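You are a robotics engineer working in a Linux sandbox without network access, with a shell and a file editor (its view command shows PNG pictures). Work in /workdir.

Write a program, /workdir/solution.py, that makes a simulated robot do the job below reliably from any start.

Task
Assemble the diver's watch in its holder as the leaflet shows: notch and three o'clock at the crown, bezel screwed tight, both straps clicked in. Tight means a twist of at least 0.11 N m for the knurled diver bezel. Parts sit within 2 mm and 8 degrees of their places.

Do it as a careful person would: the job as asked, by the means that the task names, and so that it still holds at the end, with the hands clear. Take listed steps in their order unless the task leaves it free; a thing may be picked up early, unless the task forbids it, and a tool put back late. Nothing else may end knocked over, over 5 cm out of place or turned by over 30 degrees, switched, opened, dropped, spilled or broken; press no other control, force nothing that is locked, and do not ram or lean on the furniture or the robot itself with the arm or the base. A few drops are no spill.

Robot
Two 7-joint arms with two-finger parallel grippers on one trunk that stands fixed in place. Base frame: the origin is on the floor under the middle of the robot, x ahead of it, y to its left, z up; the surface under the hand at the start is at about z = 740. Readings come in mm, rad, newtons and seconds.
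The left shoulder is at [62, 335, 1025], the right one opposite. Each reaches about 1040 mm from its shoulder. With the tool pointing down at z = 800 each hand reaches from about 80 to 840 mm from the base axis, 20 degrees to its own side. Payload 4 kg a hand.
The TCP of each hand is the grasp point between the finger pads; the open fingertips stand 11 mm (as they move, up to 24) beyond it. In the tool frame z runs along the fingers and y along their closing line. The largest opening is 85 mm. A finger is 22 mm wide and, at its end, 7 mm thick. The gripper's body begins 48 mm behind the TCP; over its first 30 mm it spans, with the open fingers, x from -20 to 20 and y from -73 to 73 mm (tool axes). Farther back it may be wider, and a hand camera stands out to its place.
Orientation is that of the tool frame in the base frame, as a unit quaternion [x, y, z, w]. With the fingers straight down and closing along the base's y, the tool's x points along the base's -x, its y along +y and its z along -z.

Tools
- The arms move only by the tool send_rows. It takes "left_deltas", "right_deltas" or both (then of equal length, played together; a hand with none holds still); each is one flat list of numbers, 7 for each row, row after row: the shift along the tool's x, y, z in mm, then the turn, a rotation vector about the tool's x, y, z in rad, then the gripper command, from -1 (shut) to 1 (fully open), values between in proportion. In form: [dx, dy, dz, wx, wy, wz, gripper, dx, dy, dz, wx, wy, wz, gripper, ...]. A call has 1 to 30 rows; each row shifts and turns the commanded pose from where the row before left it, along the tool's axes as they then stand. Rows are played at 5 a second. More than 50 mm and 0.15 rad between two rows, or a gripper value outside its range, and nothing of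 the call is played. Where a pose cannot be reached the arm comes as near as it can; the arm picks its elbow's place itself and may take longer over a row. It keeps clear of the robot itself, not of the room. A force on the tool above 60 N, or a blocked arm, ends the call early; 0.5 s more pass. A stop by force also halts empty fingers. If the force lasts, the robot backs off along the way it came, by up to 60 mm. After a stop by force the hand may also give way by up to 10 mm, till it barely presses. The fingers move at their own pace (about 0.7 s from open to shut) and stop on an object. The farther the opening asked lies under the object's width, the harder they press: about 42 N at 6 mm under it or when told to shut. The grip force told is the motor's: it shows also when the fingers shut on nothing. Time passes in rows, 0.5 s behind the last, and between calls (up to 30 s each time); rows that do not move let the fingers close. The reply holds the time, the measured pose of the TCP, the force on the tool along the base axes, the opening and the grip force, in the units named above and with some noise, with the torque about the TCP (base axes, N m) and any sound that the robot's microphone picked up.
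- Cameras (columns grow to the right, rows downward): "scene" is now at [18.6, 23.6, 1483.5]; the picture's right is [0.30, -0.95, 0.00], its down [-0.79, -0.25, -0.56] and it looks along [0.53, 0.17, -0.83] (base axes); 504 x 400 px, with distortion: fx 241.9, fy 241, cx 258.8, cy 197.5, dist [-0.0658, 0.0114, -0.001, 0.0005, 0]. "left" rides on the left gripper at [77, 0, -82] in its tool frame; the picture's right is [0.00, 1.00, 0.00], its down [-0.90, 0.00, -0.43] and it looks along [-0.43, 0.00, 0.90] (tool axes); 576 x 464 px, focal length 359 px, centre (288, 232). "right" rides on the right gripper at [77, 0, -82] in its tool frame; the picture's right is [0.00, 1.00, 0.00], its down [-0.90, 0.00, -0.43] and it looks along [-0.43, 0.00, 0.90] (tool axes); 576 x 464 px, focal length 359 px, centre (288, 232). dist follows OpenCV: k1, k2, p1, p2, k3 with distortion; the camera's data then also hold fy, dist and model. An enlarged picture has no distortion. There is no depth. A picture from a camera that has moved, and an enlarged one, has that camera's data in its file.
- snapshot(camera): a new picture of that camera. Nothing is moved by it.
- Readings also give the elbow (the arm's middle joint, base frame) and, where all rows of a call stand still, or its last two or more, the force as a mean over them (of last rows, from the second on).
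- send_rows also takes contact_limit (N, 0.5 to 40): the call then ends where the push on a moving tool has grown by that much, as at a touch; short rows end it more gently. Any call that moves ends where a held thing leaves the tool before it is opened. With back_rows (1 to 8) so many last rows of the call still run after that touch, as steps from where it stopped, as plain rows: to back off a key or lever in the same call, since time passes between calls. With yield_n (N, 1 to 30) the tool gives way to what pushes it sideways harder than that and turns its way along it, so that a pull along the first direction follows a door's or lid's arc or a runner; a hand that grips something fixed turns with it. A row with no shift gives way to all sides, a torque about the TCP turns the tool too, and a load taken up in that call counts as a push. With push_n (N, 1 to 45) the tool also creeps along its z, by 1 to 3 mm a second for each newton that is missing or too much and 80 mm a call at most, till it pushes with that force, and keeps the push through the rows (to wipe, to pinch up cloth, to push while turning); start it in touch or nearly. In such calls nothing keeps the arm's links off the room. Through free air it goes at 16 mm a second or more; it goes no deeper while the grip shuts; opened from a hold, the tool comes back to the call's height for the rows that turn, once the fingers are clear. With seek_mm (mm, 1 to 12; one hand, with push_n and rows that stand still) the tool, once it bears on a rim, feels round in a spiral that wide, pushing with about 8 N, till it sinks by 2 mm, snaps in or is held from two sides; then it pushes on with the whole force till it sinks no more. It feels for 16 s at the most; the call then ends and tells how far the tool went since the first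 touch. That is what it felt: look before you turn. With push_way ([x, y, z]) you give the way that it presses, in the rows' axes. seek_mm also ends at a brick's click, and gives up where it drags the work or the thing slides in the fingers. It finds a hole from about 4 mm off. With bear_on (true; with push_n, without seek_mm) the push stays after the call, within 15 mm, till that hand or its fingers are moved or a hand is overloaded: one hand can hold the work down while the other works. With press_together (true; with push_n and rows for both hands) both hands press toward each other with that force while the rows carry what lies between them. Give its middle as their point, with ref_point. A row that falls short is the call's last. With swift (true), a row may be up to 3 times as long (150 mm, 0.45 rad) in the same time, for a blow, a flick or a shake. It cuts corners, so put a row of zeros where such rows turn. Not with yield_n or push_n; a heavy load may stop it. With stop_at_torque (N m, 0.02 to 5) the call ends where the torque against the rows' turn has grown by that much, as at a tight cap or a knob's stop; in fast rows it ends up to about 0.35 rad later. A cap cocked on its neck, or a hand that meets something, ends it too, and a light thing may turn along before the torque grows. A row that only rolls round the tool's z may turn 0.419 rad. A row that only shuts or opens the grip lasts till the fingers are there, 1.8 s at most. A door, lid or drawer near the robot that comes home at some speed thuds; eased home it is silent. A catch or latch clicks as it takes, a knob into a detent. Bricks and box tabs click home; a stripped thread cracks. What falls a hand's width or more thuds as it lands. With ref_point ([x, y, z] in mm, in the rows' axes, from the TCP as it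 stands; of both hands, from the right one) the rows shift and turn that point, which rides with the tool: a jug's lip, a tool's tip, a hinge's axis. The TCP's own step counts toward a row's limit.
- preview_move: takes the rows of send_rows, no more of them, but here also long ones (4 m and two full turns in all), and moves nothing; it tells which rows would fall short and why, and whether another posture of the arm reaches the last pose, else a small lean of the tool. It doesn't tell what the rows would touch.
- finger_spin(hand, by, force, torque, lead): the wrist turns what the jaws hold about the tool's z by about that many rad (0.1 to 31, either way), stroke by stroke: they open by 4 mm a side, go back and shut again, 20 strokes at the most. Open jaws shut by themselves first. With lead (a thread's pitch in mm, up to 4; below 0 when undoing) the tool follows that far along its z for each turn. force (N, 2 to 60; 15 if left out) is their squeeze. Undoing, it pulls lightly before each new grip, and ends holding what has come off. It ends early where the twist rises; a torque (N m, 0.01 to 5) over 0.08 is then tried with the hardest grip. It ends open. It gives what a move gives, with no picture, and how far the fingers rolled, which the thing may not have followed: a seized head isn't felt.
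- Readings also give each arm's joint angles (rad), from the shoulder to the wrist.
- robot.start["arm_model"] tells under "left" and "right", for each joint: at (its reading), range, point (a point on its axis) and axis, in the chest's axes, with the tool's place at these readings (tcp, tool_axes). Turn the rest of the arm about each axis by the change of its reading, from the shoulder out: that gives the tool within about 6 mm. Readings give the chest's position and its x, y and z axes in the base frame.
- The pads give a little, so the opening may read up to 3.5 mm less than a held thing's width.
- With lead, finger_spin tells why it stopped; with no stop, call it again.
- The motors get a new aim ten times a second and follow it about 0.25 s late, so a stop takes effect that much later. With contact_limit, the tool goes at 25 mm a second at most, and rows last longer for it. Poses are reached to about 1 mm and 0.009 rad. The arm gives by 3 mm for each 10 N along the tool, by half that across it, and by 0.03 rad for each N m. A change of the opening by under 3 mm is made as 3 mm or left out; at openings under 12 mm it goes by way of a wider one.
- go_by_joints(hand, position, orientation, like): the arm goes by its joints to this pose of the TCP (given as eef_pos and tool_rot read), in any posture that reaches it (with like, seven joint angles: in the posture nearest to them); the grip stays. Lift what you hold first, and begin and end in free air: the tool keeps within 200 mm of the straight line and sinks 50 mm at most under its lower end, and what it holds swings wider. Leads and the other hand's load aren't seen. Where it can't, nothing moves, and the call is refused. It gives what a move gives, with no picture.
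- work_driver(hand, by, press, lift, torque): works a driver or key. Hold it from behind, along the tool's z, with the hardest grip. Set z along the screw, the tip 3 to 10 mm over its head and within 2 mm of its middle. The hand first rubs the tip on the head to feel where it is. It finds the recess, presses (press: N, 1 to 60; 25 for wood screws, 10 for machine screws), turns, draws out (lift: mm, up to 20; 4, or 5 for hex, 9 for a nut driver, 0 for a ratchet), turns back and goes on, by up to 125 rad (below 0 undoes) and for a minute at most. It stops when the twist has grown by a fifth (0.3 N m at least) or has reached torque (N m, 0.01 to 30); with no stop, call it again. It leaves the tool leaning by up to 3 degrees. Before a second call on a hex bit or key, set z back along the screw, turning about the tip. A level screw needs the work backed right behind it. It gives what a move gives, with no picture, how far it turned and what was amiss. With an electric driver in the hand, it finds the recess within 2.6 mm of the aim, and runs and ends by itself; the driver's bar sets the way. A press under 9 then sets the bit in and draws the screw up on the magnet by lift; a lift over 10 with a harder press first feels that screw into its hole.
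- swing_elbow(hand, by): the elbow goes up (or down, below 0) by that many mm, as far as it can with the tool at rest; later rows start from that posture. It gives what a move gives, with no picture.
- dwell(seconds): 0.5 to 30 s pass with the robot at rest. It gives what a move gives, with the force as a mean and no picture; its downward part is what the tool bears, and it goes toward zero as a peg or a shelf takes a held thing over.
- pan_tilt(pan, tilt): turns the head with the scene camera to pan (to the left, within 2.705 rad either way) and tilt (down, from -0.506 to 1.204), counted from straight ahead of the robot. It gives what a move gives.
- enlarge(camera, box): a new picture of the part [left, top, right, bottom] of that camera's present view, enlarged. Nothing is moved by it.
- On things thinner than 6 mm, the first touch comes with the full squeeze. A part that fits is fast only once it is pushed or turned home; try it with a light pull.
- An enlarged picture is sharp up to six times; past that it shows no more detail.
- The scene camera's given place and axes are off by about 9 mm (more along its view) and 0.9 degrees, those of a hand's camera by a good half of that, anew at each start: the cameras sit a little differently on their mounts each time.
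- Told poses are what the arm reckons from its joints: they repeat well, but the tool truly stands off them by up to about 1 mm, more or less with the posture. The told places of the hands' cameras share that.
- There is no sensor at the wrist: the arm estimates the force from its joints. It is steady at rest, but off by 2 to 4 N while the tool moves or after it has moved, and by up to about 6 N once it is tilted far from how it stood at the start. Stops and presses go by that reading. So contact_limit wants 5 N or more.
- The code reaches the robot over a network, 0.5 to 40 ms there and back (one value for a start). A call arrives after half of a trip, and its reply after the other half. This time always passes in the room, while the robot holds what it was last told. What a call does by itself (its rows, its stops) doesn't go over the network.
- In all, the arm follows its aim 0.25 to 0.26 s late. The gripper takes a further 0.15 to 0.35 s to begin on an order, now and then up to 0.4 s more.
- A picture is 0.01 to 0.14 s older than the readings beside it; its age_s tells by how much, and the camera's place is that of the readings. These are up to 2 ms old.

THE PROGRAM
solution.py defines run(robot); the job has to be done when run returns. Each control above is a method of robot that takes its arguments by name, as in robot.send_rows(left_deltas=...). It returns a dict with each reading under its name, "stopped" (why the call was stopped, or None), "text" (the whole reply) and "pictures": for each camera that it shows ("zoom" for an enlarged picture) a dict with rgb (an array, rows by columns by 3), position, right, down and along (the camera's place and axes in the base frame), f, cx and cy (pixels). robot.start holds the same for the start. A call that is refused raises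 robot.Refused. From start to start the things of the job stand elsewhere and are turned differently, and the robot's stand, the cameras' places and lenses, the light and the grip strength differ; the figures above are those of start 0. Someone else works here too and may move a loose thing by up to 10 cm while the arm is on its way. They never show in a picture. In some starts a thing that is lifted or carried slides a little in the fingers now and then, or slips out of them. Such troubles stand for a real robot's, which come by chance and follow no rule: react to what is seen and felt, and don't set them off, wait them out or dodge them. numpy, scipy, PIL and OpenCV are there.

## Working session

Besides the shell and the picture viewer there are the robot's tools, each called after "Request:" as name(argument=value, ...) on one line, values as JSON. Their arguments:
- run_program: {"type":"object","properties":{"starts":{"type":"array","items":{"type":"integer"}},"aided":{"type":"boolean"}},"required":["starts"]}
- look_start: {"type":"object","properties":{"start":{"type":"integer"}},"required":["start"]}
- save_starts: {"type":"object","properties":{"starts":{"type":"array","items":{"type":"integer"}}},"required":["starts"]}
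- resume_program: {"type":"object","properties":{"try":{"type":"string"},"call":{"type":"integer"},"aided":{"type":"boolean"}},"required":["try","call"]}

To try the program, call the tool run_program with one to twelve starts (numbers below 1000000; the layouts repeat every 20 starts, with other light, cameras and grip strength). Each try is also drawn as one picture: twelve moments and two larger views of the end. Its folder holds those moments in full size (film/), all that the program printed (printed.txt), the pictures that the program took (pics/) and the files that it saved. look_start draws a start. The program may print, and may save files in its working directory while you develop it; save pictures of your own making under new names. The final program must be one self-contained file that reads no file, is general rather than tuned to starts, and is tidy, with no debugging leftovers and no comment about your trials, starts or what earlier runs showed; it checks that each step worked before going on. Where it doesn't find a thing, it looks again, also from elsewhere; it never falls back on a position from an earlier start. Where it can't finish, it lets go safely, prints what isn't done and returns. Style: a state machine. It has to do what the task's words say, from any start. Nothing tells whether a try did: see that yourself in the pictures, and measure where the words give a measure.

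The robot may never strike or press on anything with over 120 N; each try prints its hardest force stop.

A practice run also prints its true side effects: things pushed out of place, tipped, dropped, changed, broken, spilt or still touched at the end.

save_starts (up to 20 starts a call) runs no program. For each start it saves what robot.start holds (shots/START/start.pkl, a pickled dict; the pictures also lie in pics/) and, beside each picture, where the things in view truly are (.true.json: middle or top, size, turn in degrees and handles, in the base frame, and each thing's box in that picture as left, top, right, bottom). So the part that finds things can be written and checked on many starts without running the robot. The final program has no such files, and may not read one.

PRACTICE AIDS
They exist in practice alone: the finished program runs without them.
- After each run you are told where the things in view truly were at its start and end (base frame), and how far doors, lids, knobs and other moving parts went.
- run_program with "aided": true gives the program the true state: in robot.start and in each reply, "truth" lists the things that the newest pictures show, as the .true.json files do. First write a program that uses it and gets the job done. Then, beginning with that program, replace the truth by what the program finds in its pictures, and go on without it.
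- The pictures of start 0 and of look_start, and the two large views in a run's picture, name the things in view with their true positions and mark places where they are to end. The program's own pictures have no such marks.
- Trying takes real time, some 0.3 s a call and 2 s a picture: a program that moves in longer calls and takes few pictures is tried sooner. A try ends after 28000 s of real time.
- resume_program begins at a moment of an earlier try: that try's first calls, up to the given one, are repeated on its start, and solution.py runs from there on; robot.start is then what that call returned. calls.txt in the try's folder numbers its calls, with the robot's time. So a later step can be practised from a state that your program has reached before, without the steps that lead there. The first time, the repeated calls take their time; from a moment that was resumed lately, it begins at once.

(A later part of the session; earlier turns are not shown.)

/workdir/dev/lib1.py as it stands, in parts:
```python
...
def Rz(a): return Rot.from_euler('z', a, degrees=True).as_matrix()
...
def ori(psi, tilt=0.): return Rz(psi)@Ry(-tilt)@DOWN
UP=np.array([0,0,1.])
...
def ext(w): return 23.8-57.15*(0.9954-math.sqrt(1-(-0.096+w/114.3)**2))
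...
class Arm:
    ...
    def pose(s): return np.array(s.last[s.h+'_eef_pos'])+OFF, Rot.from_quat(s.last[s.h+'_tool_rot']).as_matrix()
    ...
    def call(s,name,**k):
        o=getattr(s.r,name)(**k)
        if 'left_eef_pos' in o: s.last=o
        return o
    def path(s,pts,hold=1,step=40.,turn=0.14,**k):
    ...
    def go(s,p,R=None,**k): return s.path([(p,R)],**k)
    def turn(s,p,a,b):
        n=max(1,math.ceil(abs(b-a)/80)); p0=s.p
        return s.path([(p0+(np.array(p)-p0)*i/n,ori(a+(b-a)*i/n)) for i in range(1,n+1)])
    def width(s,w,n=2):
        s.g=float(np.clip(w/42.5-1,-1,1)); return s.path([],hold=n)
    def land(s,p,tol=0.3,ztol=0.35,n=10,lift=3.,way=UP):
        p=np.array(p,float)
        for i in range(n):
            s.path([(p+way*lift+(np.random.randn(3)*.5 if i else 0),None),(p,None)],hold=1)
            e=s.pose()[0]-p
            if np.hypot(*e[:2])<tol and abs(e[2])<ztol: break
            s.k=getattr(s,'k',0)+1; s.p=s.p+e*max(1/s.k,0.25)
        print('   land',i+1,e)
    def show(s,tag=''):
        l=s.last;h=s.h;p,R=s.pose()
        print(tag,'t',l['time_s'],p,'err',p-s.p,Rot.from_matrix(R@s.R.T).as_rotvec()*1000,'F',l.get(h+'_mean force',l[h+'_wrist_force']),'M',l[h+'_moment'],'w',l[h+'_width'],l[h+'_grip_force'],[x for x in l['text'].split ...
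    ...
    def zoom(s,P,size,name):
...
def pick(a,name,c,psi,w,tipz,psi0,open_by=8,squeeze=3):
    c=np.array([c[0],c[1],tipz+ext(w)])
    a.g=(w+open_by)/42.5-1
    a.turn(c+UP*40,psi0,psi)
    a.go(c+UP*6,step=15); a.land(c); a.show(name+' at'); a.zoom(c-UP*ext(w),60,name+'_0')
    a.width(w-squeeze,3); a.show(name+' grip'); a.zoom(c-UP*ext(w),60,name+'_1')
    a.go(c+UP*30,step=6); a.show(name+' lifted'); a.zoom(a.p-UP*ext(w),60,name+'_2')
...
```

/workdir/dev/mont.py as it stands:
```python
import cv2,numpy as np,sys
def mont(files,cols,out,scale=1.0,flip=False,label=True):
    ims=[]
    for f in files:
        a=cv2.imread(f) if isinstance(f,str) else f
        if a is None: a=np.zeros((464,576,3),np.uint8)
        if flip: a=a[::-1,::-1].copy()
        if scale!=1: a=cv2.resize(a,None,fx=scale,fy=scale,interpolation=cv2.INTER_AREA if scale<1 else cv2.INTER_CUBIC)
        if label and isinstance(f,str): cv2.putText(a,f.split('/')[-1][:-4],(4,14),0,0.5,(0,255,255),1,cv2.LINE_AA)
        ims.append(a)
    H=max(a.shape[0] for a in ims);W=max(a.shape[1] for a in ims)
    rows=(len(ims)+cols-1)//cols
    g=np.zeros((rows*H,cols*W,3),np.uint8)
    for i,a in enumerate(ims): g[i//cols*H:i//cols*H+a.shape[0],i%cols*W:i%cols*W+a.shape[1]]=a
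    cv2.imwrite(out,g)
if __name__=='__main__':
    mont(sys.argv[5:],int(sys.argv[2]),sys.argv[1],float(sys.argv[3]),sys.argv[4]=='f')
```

View /tmp/m.png

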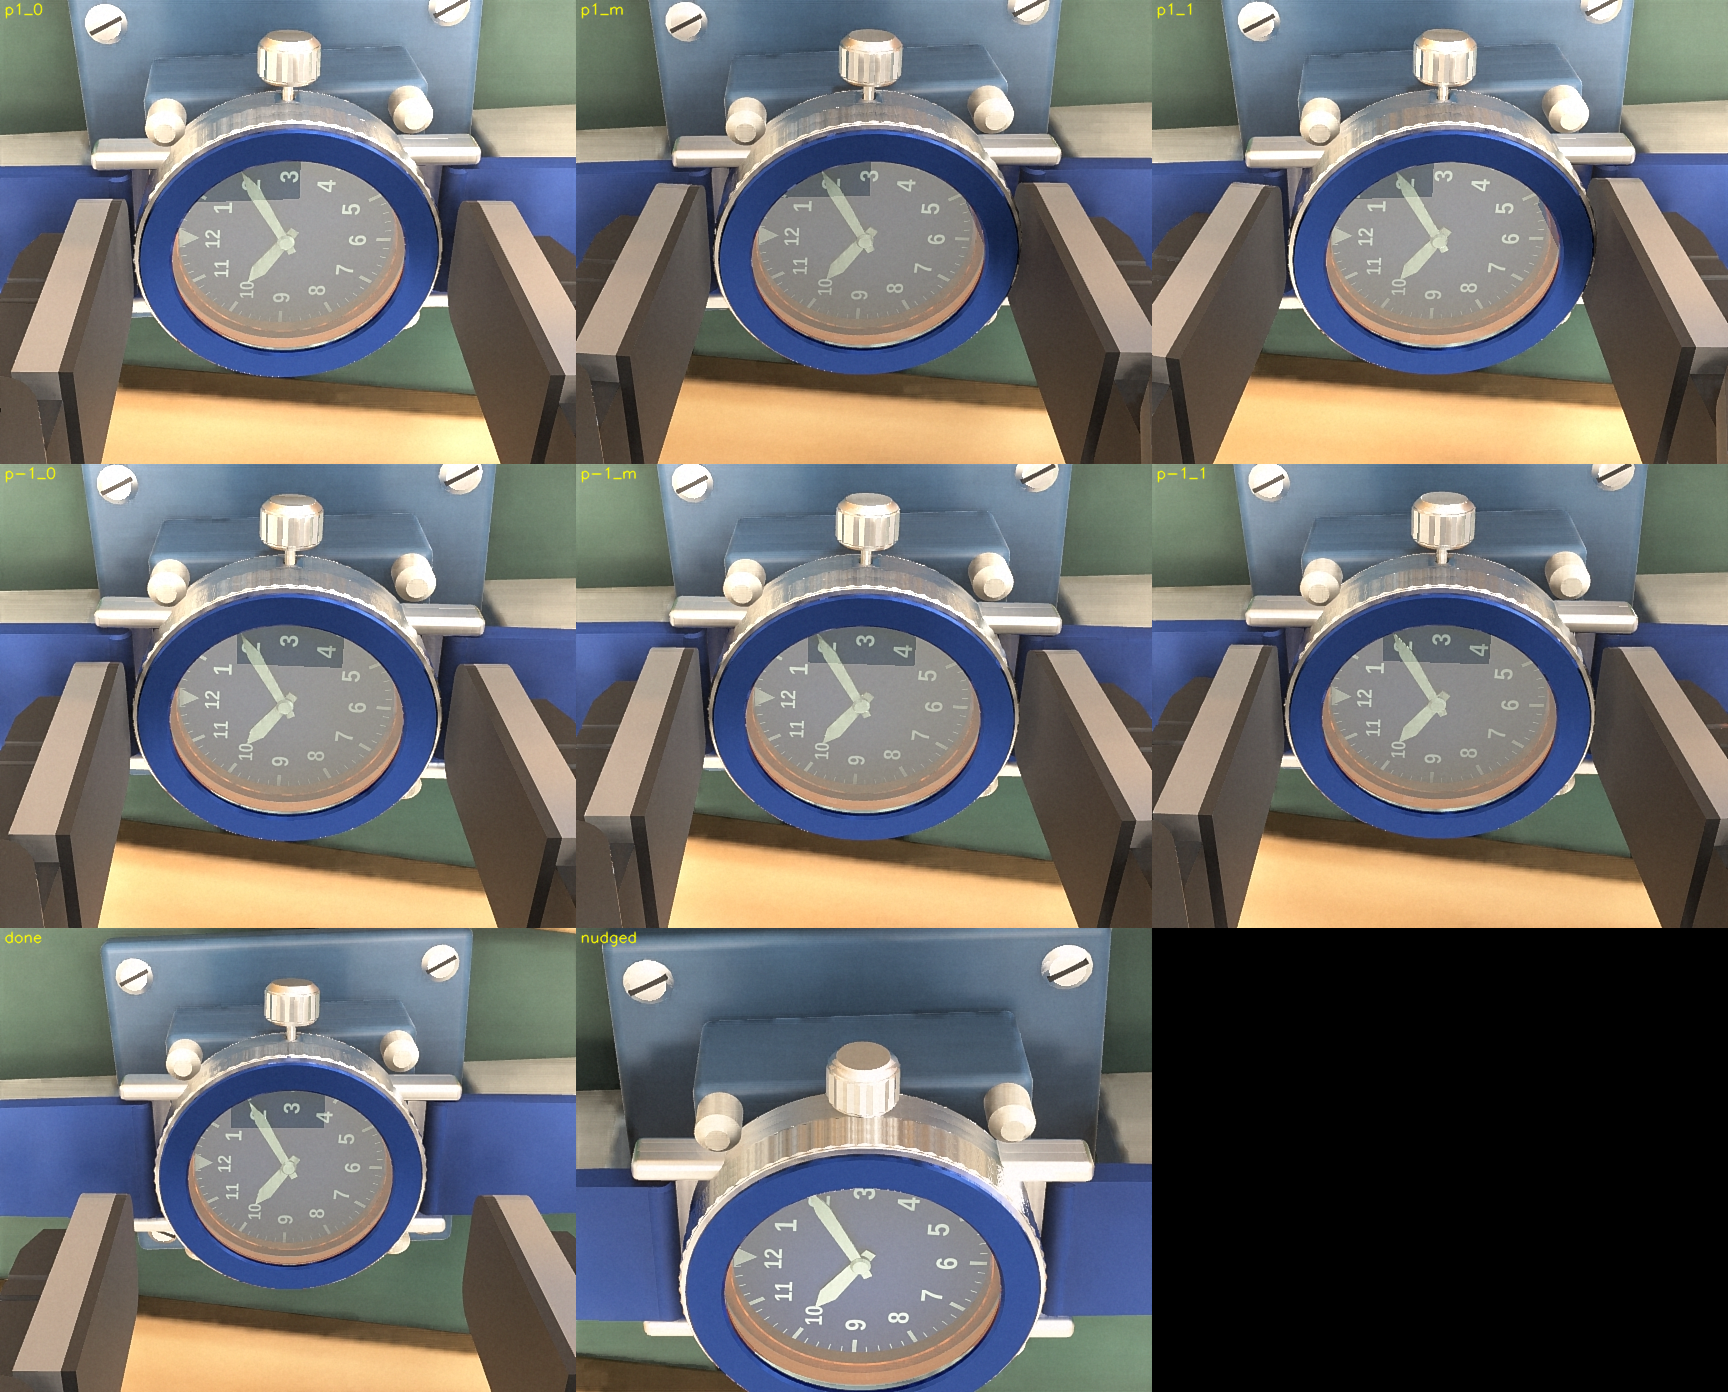

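```bash
cd /workdir; grep -n -E 'strap|snap|land|case' runs/020_start0/printed.txt | cut -c1-150; sed -n 380,400p runs/019_start0/calls.txt | cut -c1-200; cat dev/e10.py; grep -n -E 'strap|snap|press' runs/019_start0/printed.txt | cut -c1-200 | tail -70
```

```text
1:   land 1 [-0.12  0.18 -0.02]
2:       steel diver case [521.0, 155.0, 770.0] -93.0 0 [764.0, 775.0]
8:       short diver strap [590.0, 151.0, 769.0] -94.0 1 [766.0, 773.0]
15:       steel diver case [521.0, 155.0, 770.0] -93.0 0 [764.0, 775.0]
21:       short diver strap [590.0, 152.0, 769.0] -92.0 0 [766.0, 773.0]
27:press t 468.4 [526.5  154.15 788.9 ] err [ 3.58 -0.72 21.48] [-3.74 -3.78  0.49] F [-5.82, 3.11, 39.47] M [0.24, 0.33, -0.08] w 55.6 18.9 ['heard: 
28:       steel diver case [521.0, 155.0, 770.0] -93.0 0 [764.0, 775.0]
34:       short diver strap [590.0, 152.0, 769.0] -92.0 1 [766.0, 773.0]
35:   land 5 [ 0.12  0.22 -0.22]
36:       steel diver case [521.0, 155.0, 770.0] -93.0 0 [764.0, 775.0]
42:       short diver strap [590.0, 152.0, 769.0] -92.0 1 [766.0, 773.0]
49:       steel diver case [521.0, 155.0, 770.0] -93.0 0 [764.0, 775.0]
55:       short diver strap [590.0, 152.0, 770.0] -92.0 0 [767.0, 773.0]
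63:       steel diver case [521.0, 155.0, 770.0] -93.0 0 [764.0, 775.0]
69:       short diver strap [590.0, 152.0, 769.0] -92.0 0 [766.0, 773.0]
70:       steel diver case [521.0, 155.0, 770.0] -93.0 0 [764.0, 775.0]
76:       short diver strap [590.0, 153.0, 769.0] -92.0 1 [766.0, 773.0]
77:   land 7 [ 0.13 -0.1   0.  ]
81:       steel diver case [521.0, 155.0, 770.0] -93.0 0 [764.0, 775.0]
87:       short diver strap [590.0, 153.0, 769.0] -92.0 1 [766.0, 773.0]
380 440.1 s enlarge
381 441.3 s send_rows
382 442.4 s send_rows
383 443.5 s send_rows
384 444.6 s send_rows
385 445.7 s send_rows
386 445.7 s enlarge
387 446.6 s send_rows
388 448.1 s send_rows
389 449.4 s send_rows
390 449.4 s enlarge
391 451.4 s send_rows
392 452.5 s send_rows
393 453.6 s send_rows
394 454.7 s send_rows
395 455.8 s send_rows
396 456.9 s send_rows
397 458.0 s send_rows
398 459.1 s send_rows
399 460.2 s send_rows
400 461.3 s send_rows
def run(robot):
    a=Arm(robot)
    X=Rz(-99)[:,0]; Y=Rz(-99)[:,1]
    C=np.array([522.0,154.9,764.1]); U=Rz(-93)[:,1]
    for name,e,s in (('short',np.array([471,81,0])-Y*43.5-X*.15,1),('long',np.array([457,10,0])+Y*57.5-X*.25,-1)):
        pick(a,name,e+Y*s*18.5,-189,23.2,758.5,-270 if s>0 else -183,open_by=10,squeeze=8)
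        c=C+U*s*(24.6+18.5); c[2]=C[2]+2.1-0.5+ext(23.2)
        a.go(c+UP*25,ori(-183)); a.land(c+UP*7); a.zoom(C+U*s*30+UP*6,50,name+'_3')
        for i in range(6):
            o=a.go(a.p-UP*2.3,hold=2); a.show('down'); 
            if o['left_mean force'][2]>8 or 'click' in o['text']: break
        a.zoom(C+U*s*30+UP*6,50,name+'_4')
        a.go(a.pose()[0]); a.width(33,3); a.go(a.p+UP*20,step=8); a.zoom(C+U*s*30+UP*6,50,name+'_5')
        a.width(0,4); c=C+U*s*(24.9+11); c[2]=C[2]+8+24
        a.land(c+UP*3)
        for i in range(12):
            o=a.go(a.p-UP*2.3,hold=2); a.show('press'); 
            if o['left_mean force'][2]>45 or 'click' in o['text']: break
        a.zoom(C+U*s*30+UP*6,50,name+'_6')
        a.go(a.pose()[0]+UP*30,step=8); a.zoom(C+U*s*30+UP*6,50,name+'_7')
3:       short diver strap [470.0, 81.0, 762.0] -99.0 0 [759.0, 764.0]
5:       short diver strap [471.0, 80.0, 762.0] -100.0 0 [759.0, 764.0]
7:       short diver strap [471.0, 80.0, 792.0] -100.0 0 [789.0, 795.0]
15:       short diver strap [590.0, 151.0, 776.0] -94.0 0 [773.0, 779.0]
27:       short diver strap [591.0, 151.0, 770.0] -94.0 0 [767.0, 773.0]
34:       short diver strap [590.0, 151.0, 769.0] -94.0 1 [766.0, 773.0]
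36:press t 408.7 [557.8  152.85 796.9 ] err [-0.05 -0.17  0.1 ] [-2.    0.05  2.37] F [-0.03, -0.62, 0.2] M [-0.03, -0.06, -0.04] w 0.0 29.4 []
37:press t 409.8 [557.9  153.05 795.3 ] err [0.05 0.03 0.8 ] [-2.    0.05  2.37] F [-0.81, -0.32, 2.4] M [-0.03, -0.1, -0.04] w 0.0 32.2 []
38:press t 410.9 [558.2  152.95 795.1 ] err [ 0.35 -0.07  2.9 ] [-2.    0.05  2.37] F [-1.53, 0.05, 6.16] M [-0.01, -0.06, -0.03] w 0.0 32.1 []
39:press t 412.0 [558.3  152.85 795.  ] err [ 0.45 -0.17  5.1 ] [-1.95  2.05  2.37] F [-2.76, 0.55, 9.81] M [0.01, 0.01, -0.03] w 0.0 32.0 []
40:press t 413.1 [558.4  152.95 794.9 ] err [ 0.55 -0.07  7.3 ] [-4.    0.1   0.37] F [-3.3, 0.02, 13.08] M [-0.01, 0.04, -0.04] w 0.0 31.6 []
41:press t 414.2 [558.6  152.65 794.6 ] err [ 0.75 -0.37  9.3 ] [-4.05 -1.89  0.37] F [-3.4, 0.51, 16.27] M [0.0, 0.07, -0.04] w 0.0 31.8 []
42:press t 415.3 [558.8  152.55 794.2 ] err [ 0.95 -0.47 11.2 ] [-4.05 -1.89  2.37] F [-3.94, 0.97, 19.28] M [0.01, 0.12, -0.03] w 0.0 31.6 []
43:press t 416.4 [558.8  152.65 794.  ] err [ 0.95 -0.37 13.3 ] [-4.    0.1   0.37] F [-5.09, 1.5, 23.06] M [0.02, 0.19, -0.02] w 0.0 32.0 []
44:press t 417.5 [558.8  152.65 793.9 ] err [ 0.95 -0.37 15.5 ] [-4.    0.1   0.37] F [-6.24, 2.0, 26.65] M [0.03, 0.25, -0.04] w 0.0 32.5 []
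45:press t 418.6 [558.8  152.65 793.8 ] err [ 0.95 -0.37 17.7 ] [-4.    0.1   0.37] F [-7.88, 2.64, 31.87] M [0.06, 0.31, -0.04] w 0.0 31.9 []
46:press t 419.8 [558.8  152.65 793.8 ] err [ 0.95 -0.37 20.  ] [-4.    0.1   0.37] F [-9.05, 3.13, 35.58] M [0.08, 0.36, -0.04] w 0.0 32.0 []
47:press t 420.9 [558.8  152.65 793.8 ] err [ 0.95 -0.37 22.3 ] [-4.    0.1   0.37] F [-10.2, 3.57, 39.08] M [0.1, 0.4, -0.03] w 0.0 32.1 []
54:       short diver strap [591.0, 151.0, 769.0] -94.0 1 [766.0, 773.0]
61:       short diver strap [590.0, 151.0, 769.0] -94.0 1 [766.0, 773.0]
64:       long diver strap [456.0, 10.0, 761.0] -99.0 0 [759.0, 763.0]
66:       long diver strap [456.0, 10.0, 761.0] -99.0 0 [759.0, 763.0]
68:       long diver strap [456.0, 10.0, 791.0] -99.0 0 [789.0, 793.0]
76:       long diver strap [439.0, 159.0, 775.0] -93.0 0 [773.0, 777.0]
88:       long diver strap [440.0, 158.0, 769.0] -93.0 1 [766.0, 771.0]
95:       long diver strap [440.0, 158.0, 769.0] -93.0 1 [766.0, 772.0]
97:press t 459.1 [485.9  156.55 796.8 ] err [-0.25 -0.23 -0.  ] [ 1.89 -4.05  4.37] F [0.12, -0.52, 0.59] M [0.01, 0.02, -0.02] w 0.0 29.9 []
98:press t 460.2 [486.4  156.75 795.2 ] err [ 0.25 -0.03  0.7 ] [ 1.89 -4.05  4.37] F [0.08, 0.02, 3.12] M [-0.04, -0.02, 0.0] w 0.0 32.2 []
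99:press t 461.3 [486.6  156.65 795.  ] err [ 0.45 -0.13  2.8 ] [ 1.84 -6.05  4.37] F [-1.04, 0.45, 7.63] M [-0.03, -0.03, 0.0] w 0.0 32.0 []
100:press t 462.4 [486.8  156.55 794.8 ] err [ 0.65 -0.23  4.9 ] [ 1.79 -8.05  4.37] F [-2.2, 1.07, 11.7] M [-0.03, -0.05, 0.0] w 0.0 32.0 []
101:press t 463.5 [486.8  156.45 794.7 ] err [ 0.65 -0.33  7.1 ] [  1.74 -10.05   4.37] F [-2.0, 1.93, 15.26] M [-0.03, -0.08, -0.01] w 0.0 31.1 []
102:press t 464.6 [486.7  156.55 794.7 ] err [ 0.55 -0.23  9.4 ] [-0.26 -9.99  4.37] F [-3.81, 0.83, 19.23] M [-0.07, -0.07, 0.02] w 0.0 31.9 []
103:press t 465.7 [486.5  156.65 793.6 ] err [ 0.35 -0.13 10.6 ] [ -0.31 -11.99   4.37] F [-4.98, 2.48, 23.83] M [0.0, -0.1, 0.04] w 0.0 32.1 ['heard: snap']
104:press t 466.8 [486.4  156.65 793.6 ] err [ 0.25 -0.13 12.9 ] [ -0.31 -11.99   4.37] F [-6.54, 3.19, 28.19] M [0.01, -0.11, 0.04] w 0.0 31.6 []
105:press t 467.9 [486.4  156.65 793.6 ] err [ 0.25 -0.13 15.2 ] [ -0.37 -13.99   4.37] F [-7.64, 3.7, 32.18] M [0.03, -0.11, 0.04] w 0.0 31.4 []
106:press t 469.1 [486.4  156.65 793.5 ] err [ 0.25 -0.13 17.4 ] [ -0.42 -15.99   4.37] F [-9.26, 4.47, 38.04] M [0.04, -0.08, 0.04] w 0.0 32.2 []
107:press t 470.2 [486.4  156.65 793.5 ] err [ 0.25 -0.13 19.7 ] [ -0.42 -15.99   4.37] F [-10.38, 5.02, 42.3] M [0.06, -0.05, 0.03] w 0.0 32.0 []
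108:press t 471.3 [486.4  156.65 793.5 ] err [ 0.25 -0.13 22.  ] [ -0.42 -15.99   4.37] F [-11.46, 5.51, 46.33] M [0.07, -0.02, 0.04] w 0.0 31.8 []
115:       long diver strap [440.0, 158.0, 768.0] -93.0 0 [766.0, 770.0]
122:       long diver strap [440.0, 158.0, 768.0] -93.0 0 [766.0, 770.0]
```

```bash
cd /workdir; grep -n enlarge runs/019_start0/calls.txt | tail -22 | tr '\n' ';'
cat > dev/e12.py <<'EOF'
def tr(a,P,name):
    p,R=a.pose(); MT=np.array([[0,-0.903,-0.431],[1,0,0],[0,-0.431,0.903]])
    o=a.call('snapshot',camera='left')
    print('    ',[(t['name'][:5],t['centre'][2],t['tilt'],t['foot_top_z']) for t in o.get('truth',[]) if ('strap' in t['name'] or 'case' in t['name']) and 'board' not in t['name']])
def run(robot):
    a=Arm(robot)
    X=Rz(-99)[:,0]; Y=Rz(-99)[:,1]
    C=np.array([522.0,154.9,764.1]); U=Rz(-93)[:,1]
    a.go(a.p+UP*20)
    for name,e,s in (('long',np.array([457,10,0])+Y*57.5-X*.25,-1),):
        pick(a,name,e+Y*s*18.5,-189,23.2,758.5,-270 if s>0 else -183,open_by=10,squeeze=8)
        c=C+U*s*(24.6+18.5); c[2]=C[2]+2.1-0.5+ext(23.2)
        a.go(c+UP*25,ori(-183)); a.land(c+UP*7); a.zoom(C+U*s*30+UP*6,50,name+'_3')
        for i in range(6):
            o=a.go(a.p-UP*2.3,hold=2); a.show('down'); 
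            if o['left_mean force'][2]>8 or 'click' in o['text']: break
        a.go(a.pose()[0]); a.width(33,3); a.go(a.p+UP*25,step=8)
    C=np.array([521.6,154.9,764.1]); yaw=-92.7; U=Rz(yaw)[:,1]; X=Rz(yaw)[:,0]
    a.g=53/42.5-1
    c=C+UP*(7.3+ext(53))
    a.turn(c+UP*25,-183,yaw-180); a.zoom(C+UP*6,85,'ready')
    for s in (1,-1):
        R=Rot.from_rotvec(X*-s*0.08).as_matrix()@ori(yaw-180)
        p=c-UP*ext(53)-R[:,2]*ext(53)-U*s*1.7+UP*2
        a.go(p+UP*10,R); a.land(p+UP*3); a.zoom(C+UP*6,75,'p%d_0'%s)
        for i in range(14):
            o=a.go(a.p-UP*2.3,hold=2); a.show('press'); 
            if i in (3,6): a.zoom(C+UP*6,75,'p%d_m%d'%(s,i))
            if o['left_mean force'][2]>45 or 'snap' in o['text']: break
        a.zoom(C+UP*6,75,'p%d_1'%s)
        a.go(p+UP*10,step=4)
    a.go(c+UP*25,ori(yaw-180)); a.zoom(C+UP*6,85,'done')
EOF
cat dev/lib1.py dev/e12.py > solution.py
```

```text
265:265 299.9 s enlarge;275:275 318.1 s enlarge;286:286 335.0 s enlarge;301:301 355.0 s enlarge;315:315 372.0 s enlarge;318:318 374.3 s enlarge;326:326 384.8 s enlarge;328:328 386.9 s enlarge;330:330 388.6 s enlarge;335:335 394.1 s enlarge;341:341 399.7 s enlarge;345:345 403.4 s enlarge;361:361 420.9 s enlarge;363:363 423.0 s enlarge;371:371 431.6 s enlarge;373:373 433.6 s enlarge;375:375 435.3 s enlarge;380:380 440.1 s enlarge;386:386 445.7 s enlarge;390:390 449.4 s enlarge;410:410 471.3 s enlarge;412:412 473.4 s enlarge;
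```

Request:
resume_program(try="019_start0", call=345, aided=true)

```text
start 0: the program ran to its end; ended at 497 s after 89 calls; force stops 0; side effects: none; picture: runs/021_start0/film.png
truly, at the start (base frame, mm): steel diver case middle [610.0, 238.0, 765.0], turned -101.0 degrees; notched casing ring middle [586.0, 318.0, 761.0], turned -101.0 degrees; blue dial movement middle [518.0, 255.0, 763.0], turned -101.0 degrees; stemmed diver crown middle [607.0, 64.0, 763.0], turned -99.0 degrees; orange dial ring middle [478.0, 338.0, 760.0], turned -101.0 degrees; knurled diver bezel middle [595.0, -12.0, 763.0], turned -99.0 degrees; short diver strap middle [470.0, 81.0, 762.0], turned -99.0 degrees; long diver strap middle [456.0, 10.0, 761.0], turned -99.0 degrees; case parts board middle [530.0, 290.0, 750.0], turned -101.0 degrees; strap parts board middle [507.0, 38.0, 752.0], turned -99.0 degrees; clock battery middle [407.0, -227.0, 761.0], turned -90.0 degrees; blue dial pan middle [570.0, -330.0, 760.0], turned -90.0 degrees; rubber shaft washer middle [407.0, -305.0, 760.0], turned -90.0 degrees; dial rest middle [570.0, -330.0, 746.0], turned -90.0 degrees; leaflet middle [833.0, 199.0, 873.0], turned -95.0 degrees; washer board middle [407.0, -315.0, 750.0], turned -90.0 degrees
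truly, at the end (base frame, mm): steel diver case middle [521.0, 155.0, 770.0], turned -92.0 degrees; blue dial movement middle [521.0, 155.0, 769.0], turned -94.0 degrees; stemmed diver crown middle [520.0, 133.0, 768.0], turned -93.0 degrees; orange dial ring middle [521.0, 155.0, 773.0], turned -95.0 degrees; thick diver crystal middle [521.0, 155.0, 775.0], turned -94.0 degrees; knurled diver bezel middle [521.0, 155.0, 775.0], turned -117.0 degrees; short diver strap middle [590.0, 152.0, 769.0], turned -93.0 degrees; long diver strap middle [440.0, 160.0, 768.0], turned -95.0 degrees; strap parts board middle [507.0, 38.0, 752.0], turned -99.0 degrees; case parts board middle [530.0, 290.0, 750.0], turned -101.0 degrees; brass shaft washer middle [407.0, -360.0, 760.0], turned -90.0 degrees; rubber shaft washer middle [407.0, -305.0, 760.0], turned -90.0 degrees; knurled shaft nut middle [407.0, -415.0, 762.0], turned -90.0 degrees; washer board middle [407.0, -315.0, 750.0], turned -90.0 degrees; leaflet middle [833.0, 199.0, 873.0], turned -95.0 degrees; clock battery middle [407.0, -227.0, 761.0], turned -90.0 degrees
0.69, -0.11] w 55.9 7.8 []
       steel diver case [521.0, 155.0, 770.0] -93.0 0 [764.0, 775.0]
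       blue dial movement [521.0, 155.0, 769.0] -94.0 0 [766.0, 773.0]
       stemmed diver crown [520.0, 133.0, 768.0] -94.0 9 [763.0, 774.0]
       orange dial ring [521.0, 154.0, 773.0] -95.0 0 [771.0, 774.0]
       thick diver crystal [521.0, 155.0, 775.0] -95.0 0 [774.0, 777.0]
       knurled diver bezel [521.0, 155.0, 774.0] -117.0 0 [771.0, 778.0]
       short diver strap [590.0, 151.0, 770.0] -93.0 0 [767.0, 773.0]
press t 485.6 [518.9  154.85 789.  ] err [-2.9  -0.06 10.98] [ 2.26 12.03 -2.34] F [-9.21, 2.21, 22.74] M [0.19, 0.68, -0.11] w 56.4 10.1 []
press t 487.2 [518.9  154.85 789.  ] err [-2.9  -0.06 13.28] [-1.94 13.54 -2.51] F [-10.55, 2.63, 27.33] M [0.22, 0.69, -0.11] w 55.9 11.5 []
press t 488.3 [518.8  154.85 788.8 ] err [-3.   -0.06 15.38] [-1.83 13.54 -5.33] F [-11.8, 3.12, 30.99] M [0.22, 0.68, -0.1] w 56.4 13.2 []
press t 489.4 [518.5  154.95 788.4 ] err [-3.3   0.04 17.28] [-0.45 12.1  -5.28] F [-13.31, 3.87, 36.26] M [0.23, 0.67, -0.1] w 57.2 14.7 []
press t 490.5 [518.3  154.95 788.1 ] err [-3.5   0.04 19.28] [-1.89 10.72 -5.33] F [-14.44, 4.4, 40.0] M [0.21, 0.68, -0.1] w 57.7 18.1 []
press t 491.6 [518.3  154.85 787.9 ] err [-3.5  -0.06 21.38] [ 0.87 10.6  -3.84] F [-15.43, 4.89, 43.58] M [0.25, 0.49, -0.1] w 58.5 20.0 []
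press t 492.7 [518.4  154.65 787.8 ] err [-3.4  -0.26 23.58] [-2.01 10.72 -2.51] F [-16.48, 5.52, 47.79] M [0.27, 0.7, -0.08] w 58.8 20.4 []
       steel diver case [521.0, 155.0, 770.0] -92.0 0 [764.0, 775.0]
       blue dial movement [521.0, 155.0, 769.0] -94.0 0 [766.0, 773.0]
       stemmed diver crown [520.0, 133.0, 768.0] -93.0 9 [762.0, 774.0]
       orange dial ring [521.0, 155.0, 772.0] -95.0 0 [771.0, 774.0]
       thick diver crystal [521.0, 155.0, 775.0] -94.0 0 [774.0, 777.0]
       knurled diver bezel [521.0, 155.0, 774.0] -117.0 0 [771.0, 778.0]
       short diver strap [590.0, 151.0, 770.0] -93.0 0 [767.0, 773.0]
       steel diver case [521.0, 155.0, 770.0] -92.0 0 [764.0, 775.0]
       blue dial movement [521.0, 155.0, 769.0] -94.0 0 [766.0, 773.0]
       stemmed diver crown [520.0, 133.0, 768.0] -93.0 9 [763.0, 774.0]
       orange dial ring [521.0, 155.0, 773.0] -95.0 0 [772.0, 774.0]
       thick diver crystal [521.0, 155.0, 775.0] -94.0 0 [774.0, 777.0]
       knurled diver bezel [521.0, 155.0, 775.0] -117.0 0 [771.0, 778.0]
       short diver strap [590.0, 152.0, 769.0] -93.0 1 [766.0, 773.0]
```

```bash
cd /workdir; grep -v -E 'movement|crown|ring|crystal|bezel' runs/021_start0/printed.txt | cut -c1-170 | sed -n '20,200p'; cd runs/021_start0; python3 ../../dev/mont.py /tmp/m.png 3 1 n ready.png p1_m3.png p1_m6.png p1_1.png p-1_m3.png p-1_m6.png p-1_1.png done.png
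```

```text
       short diver strap [590.0, 151.0, 769.0] -94.0 1 [766.0, 773.0]
press t 446.3 [521.8  154.95 794.2 ] err [0.3  0.05 0.1 ] [-3.21  0.77  1.94] F [0.75, 0.57, -0.54] M [-0.19, 0.06, -0.05] w 53.6 0.0 []
press t 447.4 [521.9  154.55 793.6 ] err [ 0.4  -0.35  1.8 ] [-4.72 -3.44  1.99] F [0.05, 0.8, 2.19] M [-0.15, -0.06, -0.04] w 53.6 0.3 []
press t 448.5 [523.5  154.55 792.9 ] err [ 2.   -0.35  3.4 ] [-6.29 -7.7   0.66] F [0.98, 0.81, 5.07] M [-0.09, -0.12, -0.06] w 54.1 1.1 []
press t 449.6 [524.6  154.25 791.9 ] err [ 3.1  -0.65  4.7 ] [ -6.31 -13.35   3.48] F [2.01, 0.3, 7.34] M [-0.03, -0.17, -0.06] w 54.3 1.3 []
       steel diver case [521.0, 155.0, 770.0] -93.0 1 [764.0, 776.0]
       short diver strap [590.0, 151.0, 769.0] -94.0 1 [766.0, 773.0]
press t 450.8 [525.7  154.35 790.7 ] err [ 4.2  -0.55  5.8 ] [ -6.56 -19.     0.65] F [3.08, -0.46, 9.31] M [0.05, -0.28, -0.1] w 54.9 2.9 []
press t 451.9 [526.4  154.35 790.2 ] err [ 4.9  -0.55  7.6 ] [ -6.44 -19.     3.48] F [3.09, -0.07, 11.48] M [0.07, -0.28, -0.08] w 55.1 4.4 []
press t 453.0 [526.4  154.45 789.6 ] err [ 4.9  -0.45  9.3 ] [ -3.62 -19.07   3.36] F [1.61, 0.31, 15.29] M [0.12, -0.24, -0.09] w 55.9 7.7 []
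       steel diver case [521.0, 155.0, 770.0] -93.0 0 [764.0, 776.0]
       short diver strap [589.0, 151.0, 769.0] -93.0 1 [766.0, 773.0]
press t 454.1 [526.4  154.45 789.5 ] err [ 4.9  -0.45 11.5 ] [ -5.   -17.62   3.42] F [0.82, 0.76, 18.21] M [0.08, -0.19, -0.1] w 56.4 9.1 []
press t 455.7 [526.8  154.15 789.  ] err [ 5.3  -0.75 13.3 ] [ -4.82 -14.8    6.25] F [0.73, 1.8, 23.54] M [0.06, -0.08, -0.1] w 57.2 10.7 []
press t 456.8 [527.   154.05 788.8 ] err [ 5.5  -0.85 15.4 ] [ -3.37 -13.42   6.19] F [-0.01, 2.36, 27.09] M [0.06, 0.07, -0.09] w 57.7 12.0 []
press t 457.9 [527.3  154.05 788.5 ] err [ 5.8  -0.85 17.4 ] [ -4.75 -11.97   6.25] F [-0.74, 2.92, 30.7] M [0.06, 0.16, -0.08] w 58.0 14.9 []
press t 459.0 [527.3  153.95 788.2 ] err [ 5.8  -0.95 19.4 ] [-3.24 -7.77  6.2 ] F [-1.47, 3.4, 34.58] M [0.06, 0.28, -0.08] w 58.5 16.3 []
press t 460.1 [527.5  154.05 788.  ] err [ 6.   -0.85 21.5 ] [-4.62 -6.32  6.26] F [-1.68, 2.76, 38.14] M [0.07, 0.39, -0.06] w 58.8 16.7 []
press t 461.8 [528.   153.95 787.3 ] err [ 6.5  -0.95 23.1 ] [ -2.15 -12.03   0.49] F [-2.93, 3.03, 40.45] M [0.07, 0.28, 0.0] w 59.5 23.3 ['heard: snap']
       steel diver case [521.0, 155.0, 770.0] -93.0 0 [764.0, 775.0]
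       short diver strap [589.0, 151.0, 769.0] -93.0 1 [766.0, 772.0]
   land 10 [0.4  0.05 0.1 ]
       steel diver case [521.0, 155.0, 770.0] -93.0 0 [764.0, 775.0]
       short diver strap [590.0, 151.0, 769.0] -93.0 1 [766.0, 773.0]
press t 477.8 [522.   155.05 794.6 ] err [0.2  0.14 0.48] [0.57 5.   0.44] F [0.23, -0.57, 0.55] M [0.05, 0.05, -0.09] w 53.6 0.1 []
press t 478.9 [521.9  154.85 792.4 ] err [ 0.1  -0.06  0.58] [0.57 5.   0.44] F [-0.15, -0.54, 0.62] M [0.08, 0.0, -0.09] w 53.6 0.0 []
press t 480.0 [522.1  154.65 792.2 ] err [ 0.3  -0.26  2.68] [1.88 0.73 0.5 ] F [-1.1, -0.08, 5.36] M [0.08, 0.11, -0.08] w 54.1 1.1 []
press t 481.1 [522.3  154.65 791.9 ] err [ 0.5  -0.26  4.68] [1.95 3.56 0.49] F [-2.19, 0.49, 9.83] M [0.11, 0.27, -0.1] w 54.3 3.4 []
       steel diver case [521.0, 155.0, 770.0] -93.0 0 [764.0, 776.0]
       short diver strap [590.0, 151.0, 769.0] -93.0 1 [766.0, 773.0]
press t 482.2 [521.6  154.75 791.4 ] err [-0.2  -0.16  6.48] [2.02 6.38 0.49] F [-3.9, 1.03, 13.76] M [0.11, 0.42, -0.11] w 54.9 3.8 []
press t 483.3 [520.3  154.95 790.4 ] err [-1.5   0.04  7.78] [ 2.2   9.21 -2.34] F [-5.38, 1.19, 15.58] M [0.09, 0.58, -0.1] w 55.1 5.7 []
press t 484.4 [518.9  154.85 789.3 ] err [-2.9  -0.06  8.98] [ 2.33 14.86 -2.34] F [-7.76, 1.46, 18.77] M [0.18, 0.69, -0.11] w 55.9 7.8 []
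       steel diver case [521.0, 155.0, 770.0] -93.0 0 [764.0, 775.0]
       short diver strap [590.0, 151.0, 770.0] -93.0 0 [767.0, 773.0]
press t 485.6 [518.9  154.85 789.  ] err [-2.9  -0.06 10.98] [ 2.26 12.03 -2.34] F [-9.21, 2.21, 22.74] M [0.19, 0.68, -0.11] w 56.4 10.1 []
press t 487.2 [518.9  154.85 789.  ] err [-2.9  -0.06 13.28] [-1.94 13.54 -2.51] F [-10.55, 2.63, 27.33] M [0.22, 0.69, -0.11] w 55.9 11.5 []
press t 488.3 [518.8  154.85 788.8 ] err [-3.   -0.06 15.38] [-1.83 13.54 -5.33] F [-11.8, 3.12, 30.99] M [0.22, 0.68, -0.1] w 56.4 13.2 []
press t 489.4 [518.5  154.95 788.4 ] err [-3.3   0.04 17.28] [-0.45 12.1  -5.28] F [-13.31, 3.87, 36.26] M [0.23, 0.67, -0.1] w 57.2 14.7 []
press t 490.5 [518.3  154.95 788.1 ] err [-3.5   0.04 19.28] [-1.89 10.72 -5.33] F [-14.44, 4.4, 40.0] M [0.21, 0.68, -0.1] w 57.7 18.1 []
press t 491.6 [518.3  154.85 787.9 ] err [-3.5  -0.06 21.38] [ 0.87 10.6  -3.84] F [-15.43, 4.89, 43.58] M [0.25, 0.49, -0.1] w 58.5 20.0 []
press t 492.7 [518.4  154.65 787.8 ] err [-3.4  -0.26 23.58] [-2.01 10.72 -2.51] F [-16.48, 5.52, 47.79] M [0.27, 0.7, -0.08] w 58.8 20.4 []
       steel diver case [521.0, 155.0, 770.0] -92.0 0 [764.0, 775.0]
       short diver strap [590.0, 151.0, 770.0] -93.0 0 [767.0, 773.0]
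       steel diver case [521.0, 155.0, 770.0] -92.0 0 [764.0, 775.0]
       short diver strap [590.0, 152.0, 769.0] -93.0 1 [766.0, 773.0]
```

View /tmp/m.png

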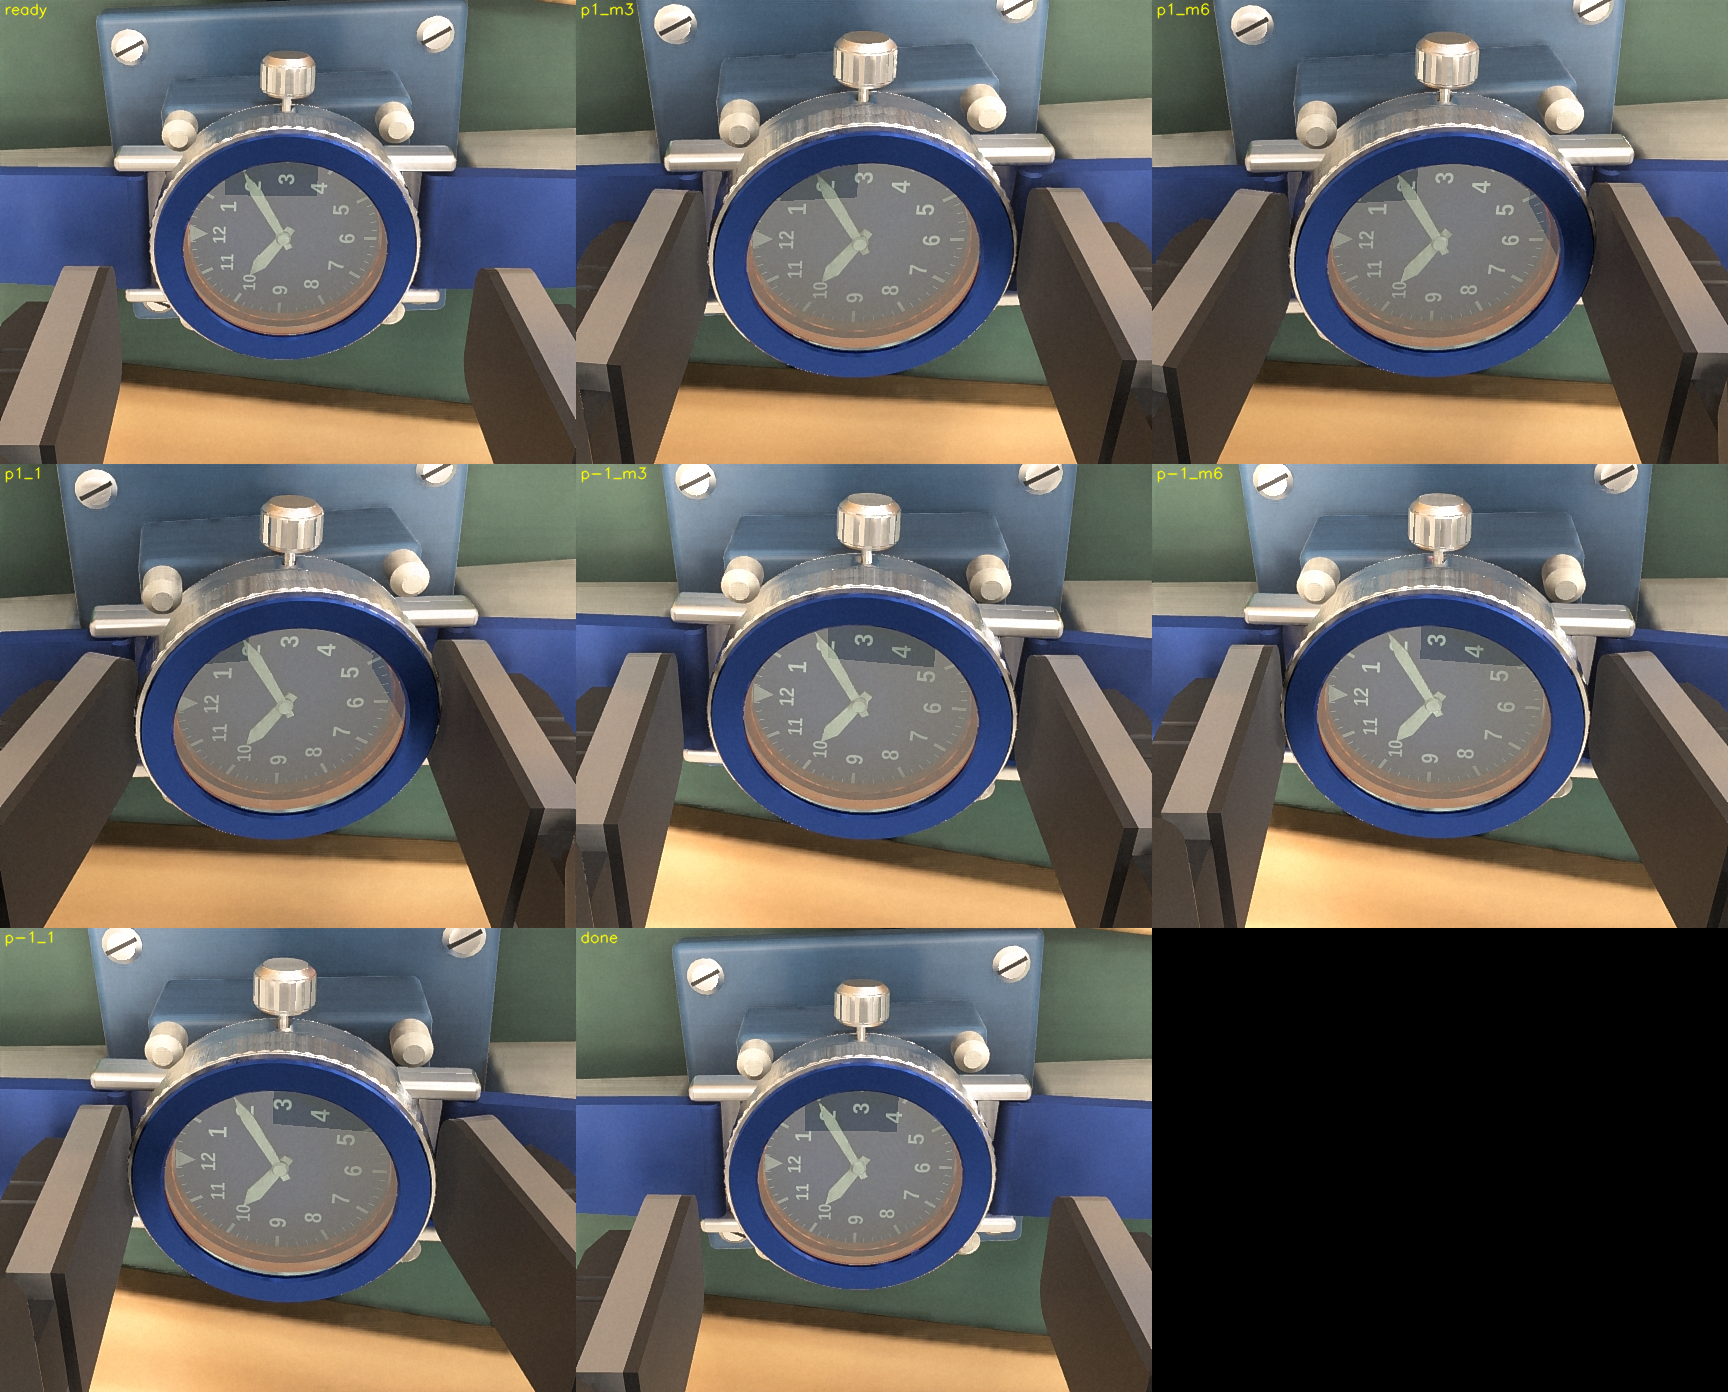

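```bash
cd /workdir; cat > dev/e13.py <<'EOF'
def tr(a):
    o=a.call('snapshot',camera='left')
    print('    ',[(t['name'][:5],t['centre'],t['yaw'],t['tilt'],t['foot_top_z']) for t in o.get('truth',[]) if ('strap' in t['name'] or 'case' in t['name'] or 'crown' in t['name']) and 'board' not in t['name']])
def press(a,C,U,s,name):
    a.width(0,4); c=C+U*s*(24.3+11); c[2]=C[2]+8+24
    a.go(c+UP*15); a.land(c+UP*1.5); o=a.path([],hold=3); F0=np.array(o['left_mean force'])
    F=np.zeros(3)
    for i in range(16):
        want=max(5,0.45*(F[2]+4)); side=F@(U*s)
        o=a.go(a.p-UP*2.3-U*s*np.clip((want-side)/1.5,-2,3),hold=2); a.show('press'); F=np.array(o['left_mean force'])-F0
        if i%2: tr(a)
        if F[2]>45 or 'snap' in o['text']: break
    a.zoom(C+U*s*30+UP*6,50,name+'_6')
    p=a.pose()[0]; a.go(p+U*s*1.0,step=4); a.go(a.p+UP*30,step=8); a.zoom(C+U*s*30+UP*6,50,name+'_7'); tr(a)
def run(robot):
    a=Arm(robot)
    X=Rz(-99)[:,0]; Y=Rz(-99)[:,1]
    C=np.array([522.0,154.9,764.1]); U=Rz(-93)[:,1]
    press(a,C,U,1,'short')
    for name,e,s in (('long',np.array([457,10,0])+Y*57.5-X*.25,-1),):
        pick(a,name,e+Y*s*18.5,-189,23.2,758.5,-270 if s>0 else -183,open_by=10,squeeze=8)
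        c=C+U*s*(24.6+18.5); c[2]=C[2]+2.1-0.5+ext(23.2)
        a.go(c+UP*25,ori(-183)); a.land(c+UP*7)
        for i in range(6):
            o=a.go(a.p-UP*2.3,hold=2); a.show('down'); 
            if o['left_mean force'][2]>8 or 'click' in o['text']: break
        a.go(a.pose()[0]); a.width(33,3); a.go(a.p+UP*25,step=8)
    press(a,C,U,-1,'long')
EOF
cat dev/lib1.py dev/e13.py > solution.py
```

```text
(no output)
```

Request:
resume_program(try="019_start0", call=345, aided=true)

```text
start 0: the program ran to its end; ended at 466 s after 69 calls; force stops 0; side effects: none; picture: runs/022_start0/film.png
truly, at the start (base frame, mm): steel diver case middle [610.0, 238.0, 765.0], turned -101.0 degrees; notched casing ring middle [586.0, 318.0, 761.0], turned -101.0 degrees; blue dial movement middle [518.0, 255.0, 763.0], turned -101.0 degrees; stemmed diver crown middle [607.0, 64.0, 763.0], turned -99.0 degrees; orange dial ring middle [478.0, 338.0, 760.0], turned -101.0 degrees; knurled diver bezel middle [595.0, -12.0, 763.0], turned -99.0 degrees; short diver strap middle [470.0, 81.0, 762.0], turned -99.0 degrees; long diver strap middle [456.0, 10.0, 761.0], turned -99.0 degrees; case parts board middle [530.0, 290.0, 750.0], turned -101.0 degrees; strap parts board middle [507.0, 38.0, 752.0], turned -99.0 degrees; clock battery middle [407.0, -227.0, 761.0], turned -90.0 degrees; blue dial pan middle [570.0, -330.0, 760.0], turned -90.0 degrees; rubber shaft washer middle [407.0, -305.0, 760.0], turned -90.0 degrees; dial rest middle [570.0, -330.0, 746.0], turned -90.0 degrees; leaflet middle [833.0, 199.0, 873.0], turned -95.0 degrees; washer board middle [407.0, -315.0, 750.0], turned -90.0 degrees
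truly, at the end (base frame, mm): steel diver case middle [521.0, 155.0, 770.0], turned -90.0 degrees; blue dial movement middle [521.0, 155.0, 769.0], turned -92.0 degrees; stemmed diver crown middle [521.0, 132.0, 768.0], turned -79.0 degrees; orange dial ring middle [521.0, 155.0, 773.0], turned -93.0 degrees; thick diver crystal middle [521.0, 155.0, 775.0], turned -92.0 degrees; knurled diver bezel middle [521.0, 155.0, 775.0], turned -114.0 degrees; short diver strap middle [590.0, 155.0, 769.0], turned -91.0 degrees; long diver strap middle [440.0, 158.0, 768.0], turned -93.0 degrees; strap parts board middle [507.0, 38.0, 752.0], turned -99.0 degrees; case parts board middle [530.0, 290.0, 750.0], turned -101.0 degrees; brass shaft washer middle [407.0, -360.0, 760.0], turned -90.0 degrees; rubber shaft washer middle [407.0, -305.0, 760.0], turned -90.0 degrees; knurled shaft nut middle [407.0, -415.0, 762.0], turned -90.0 degrees; washer board middle [407.0, -315.0, 750.0], turned -90.0 degrees; clock battery middle [407.0, -227.0, 761.0], turned -90.0 degrees; blue dial pan middle [570.0, -330.0, 760.0], turned -90.0 degrees
.0, 776.0]), ('stemm', [521.0, 132.0, 768.0], -80.0, 10, [762.0, 774.0]), ('short', [590.0, 154.0, 770.0], -91.0, 1, [766.0, 773.0]), ('long ', [440.0, 158.0, 769.0], -93.0, 1, [766.0, 771.0])]
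press t 459.2 [488.4  156.15 794.7 ] err [-2.02 -0.41  8.6 ] [-2.05 -1.95 -5.62] F [-9.08, 2.07, 20.58] M [-0.02, 0.07, 0.04] w 0.0 31.9 []
press t 460.3 [488.5  156.05 794.7 ] err [-2.62 -0.47 10.9 ] [ 0.    0.   -3.63] F [-11.88, 3.53, 25.48] M [-0.01, 0.08, 0.05] w 0.0 32.0 []
     [('steel', [521.0, 155.0, 770.0], -90.0, 1, [764.0, 776.0]), ('stemm', [522.0, 132.0, 768.0], -79.0, 10, [762.0, 774.0]), ('short', [591.0, 154.0, 770.0], -91.0, 1, [767.0, 773.0]), ('long ', [440.0, 158.0, 768.0], -93.0, 0, [766.0, 771.0])]
press t 461.5 [488.4  155.85 794.5 ] err [-2.97 -0.66 13.  ] [ 0.    0.   -3.63] F [-13.25, 4.11, 29.21] M [0.0, 0.08, 0.06] w 0.0 31.9 []
press t 462.6 [488.4  156.15 793.8 ] err [-3.41 -0.33 14.6 ] [ 0.05  2.   -3.63] F [-15.62, 4.29, 34.14] M [0.02, 0.15, 0.08] w 0.0 31.7 ['heard: snap']
     [('steel', [521.0, 155.0, 770.0], -90.0, 0, [764.0, 775.0]), ('stemm', [522.0, 132.0, 768.0], -79.0, 10, [762.0, 774.0]), ('short', [591.0, 155.0, 769.0], -91.0, 0, [766.0, 772.0]), ('long ', [440.0, 158.0, 768.0], -93.0, 0, [766.0, 770.0])]
       steel diver case [521.0, 155.0, 770.0] -90.0 0 [764.0, 775.0]
       blue dial movement [522.0, 155.0, 769.0] -92.0 0 [766.0, 773.0]
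       stemmed diver crown [522.0, 132.0, 768.0] -79.0 10 [762.0, 774.0]
       orange dial ring [521.0, 155.0, 773.0] -93.0 0 [771.0, 774.0]
       thick diver crystal [521.0, 155.0, 775.0] -92.0 0 [774.0, 777.0]
       knurled diver bezel [521.0, 155.0, 774.0] -114.0 0 [771.0, 778.0]
       long diver strap [440.0, 158.0, 768.0] -93.0 0 [766.0, 770.0]
       steel diver case [521.0, 155.0, 770.0] -90.0 0 [764.0, 775.0]
       blue dial movement [521.0, 155.0, 769.0] -92.0 0 [766.0, 773.0]
       stemmed diver crown [521.0, 132.0, 768.0] -79.0 10 [762.0, 774.0]
       orange dial ring [521.0, 155.0, 773.0] -93.0 0 [772.0, 774.0]
       thick diver crystal [521.0, 155.0, 775.0] -92.0 0 [774.0, 777.0]
       knurled diver bezel [521.0, 155.0, 775.0] -114.0 0 [771.0, 778.0]
       long diver strap [440.0, 158.0, 768.0] -93.0 0 [766.0, 770.0]
     [('steel', [521.0, 155.0, 770.0], -90.0, 0, [764.0, 775.0]), ('stemm', [521.0, 132.0, 768.0], -79.0, 10, [762.0, 774.0]), ('short', [590.0, 155.0, 769.0], -91.0, 0, [766.0, 772.0]), ('long ', [440.0, 158.0, 768.0], -93.0, 0, [766.0, 770.0])]
```

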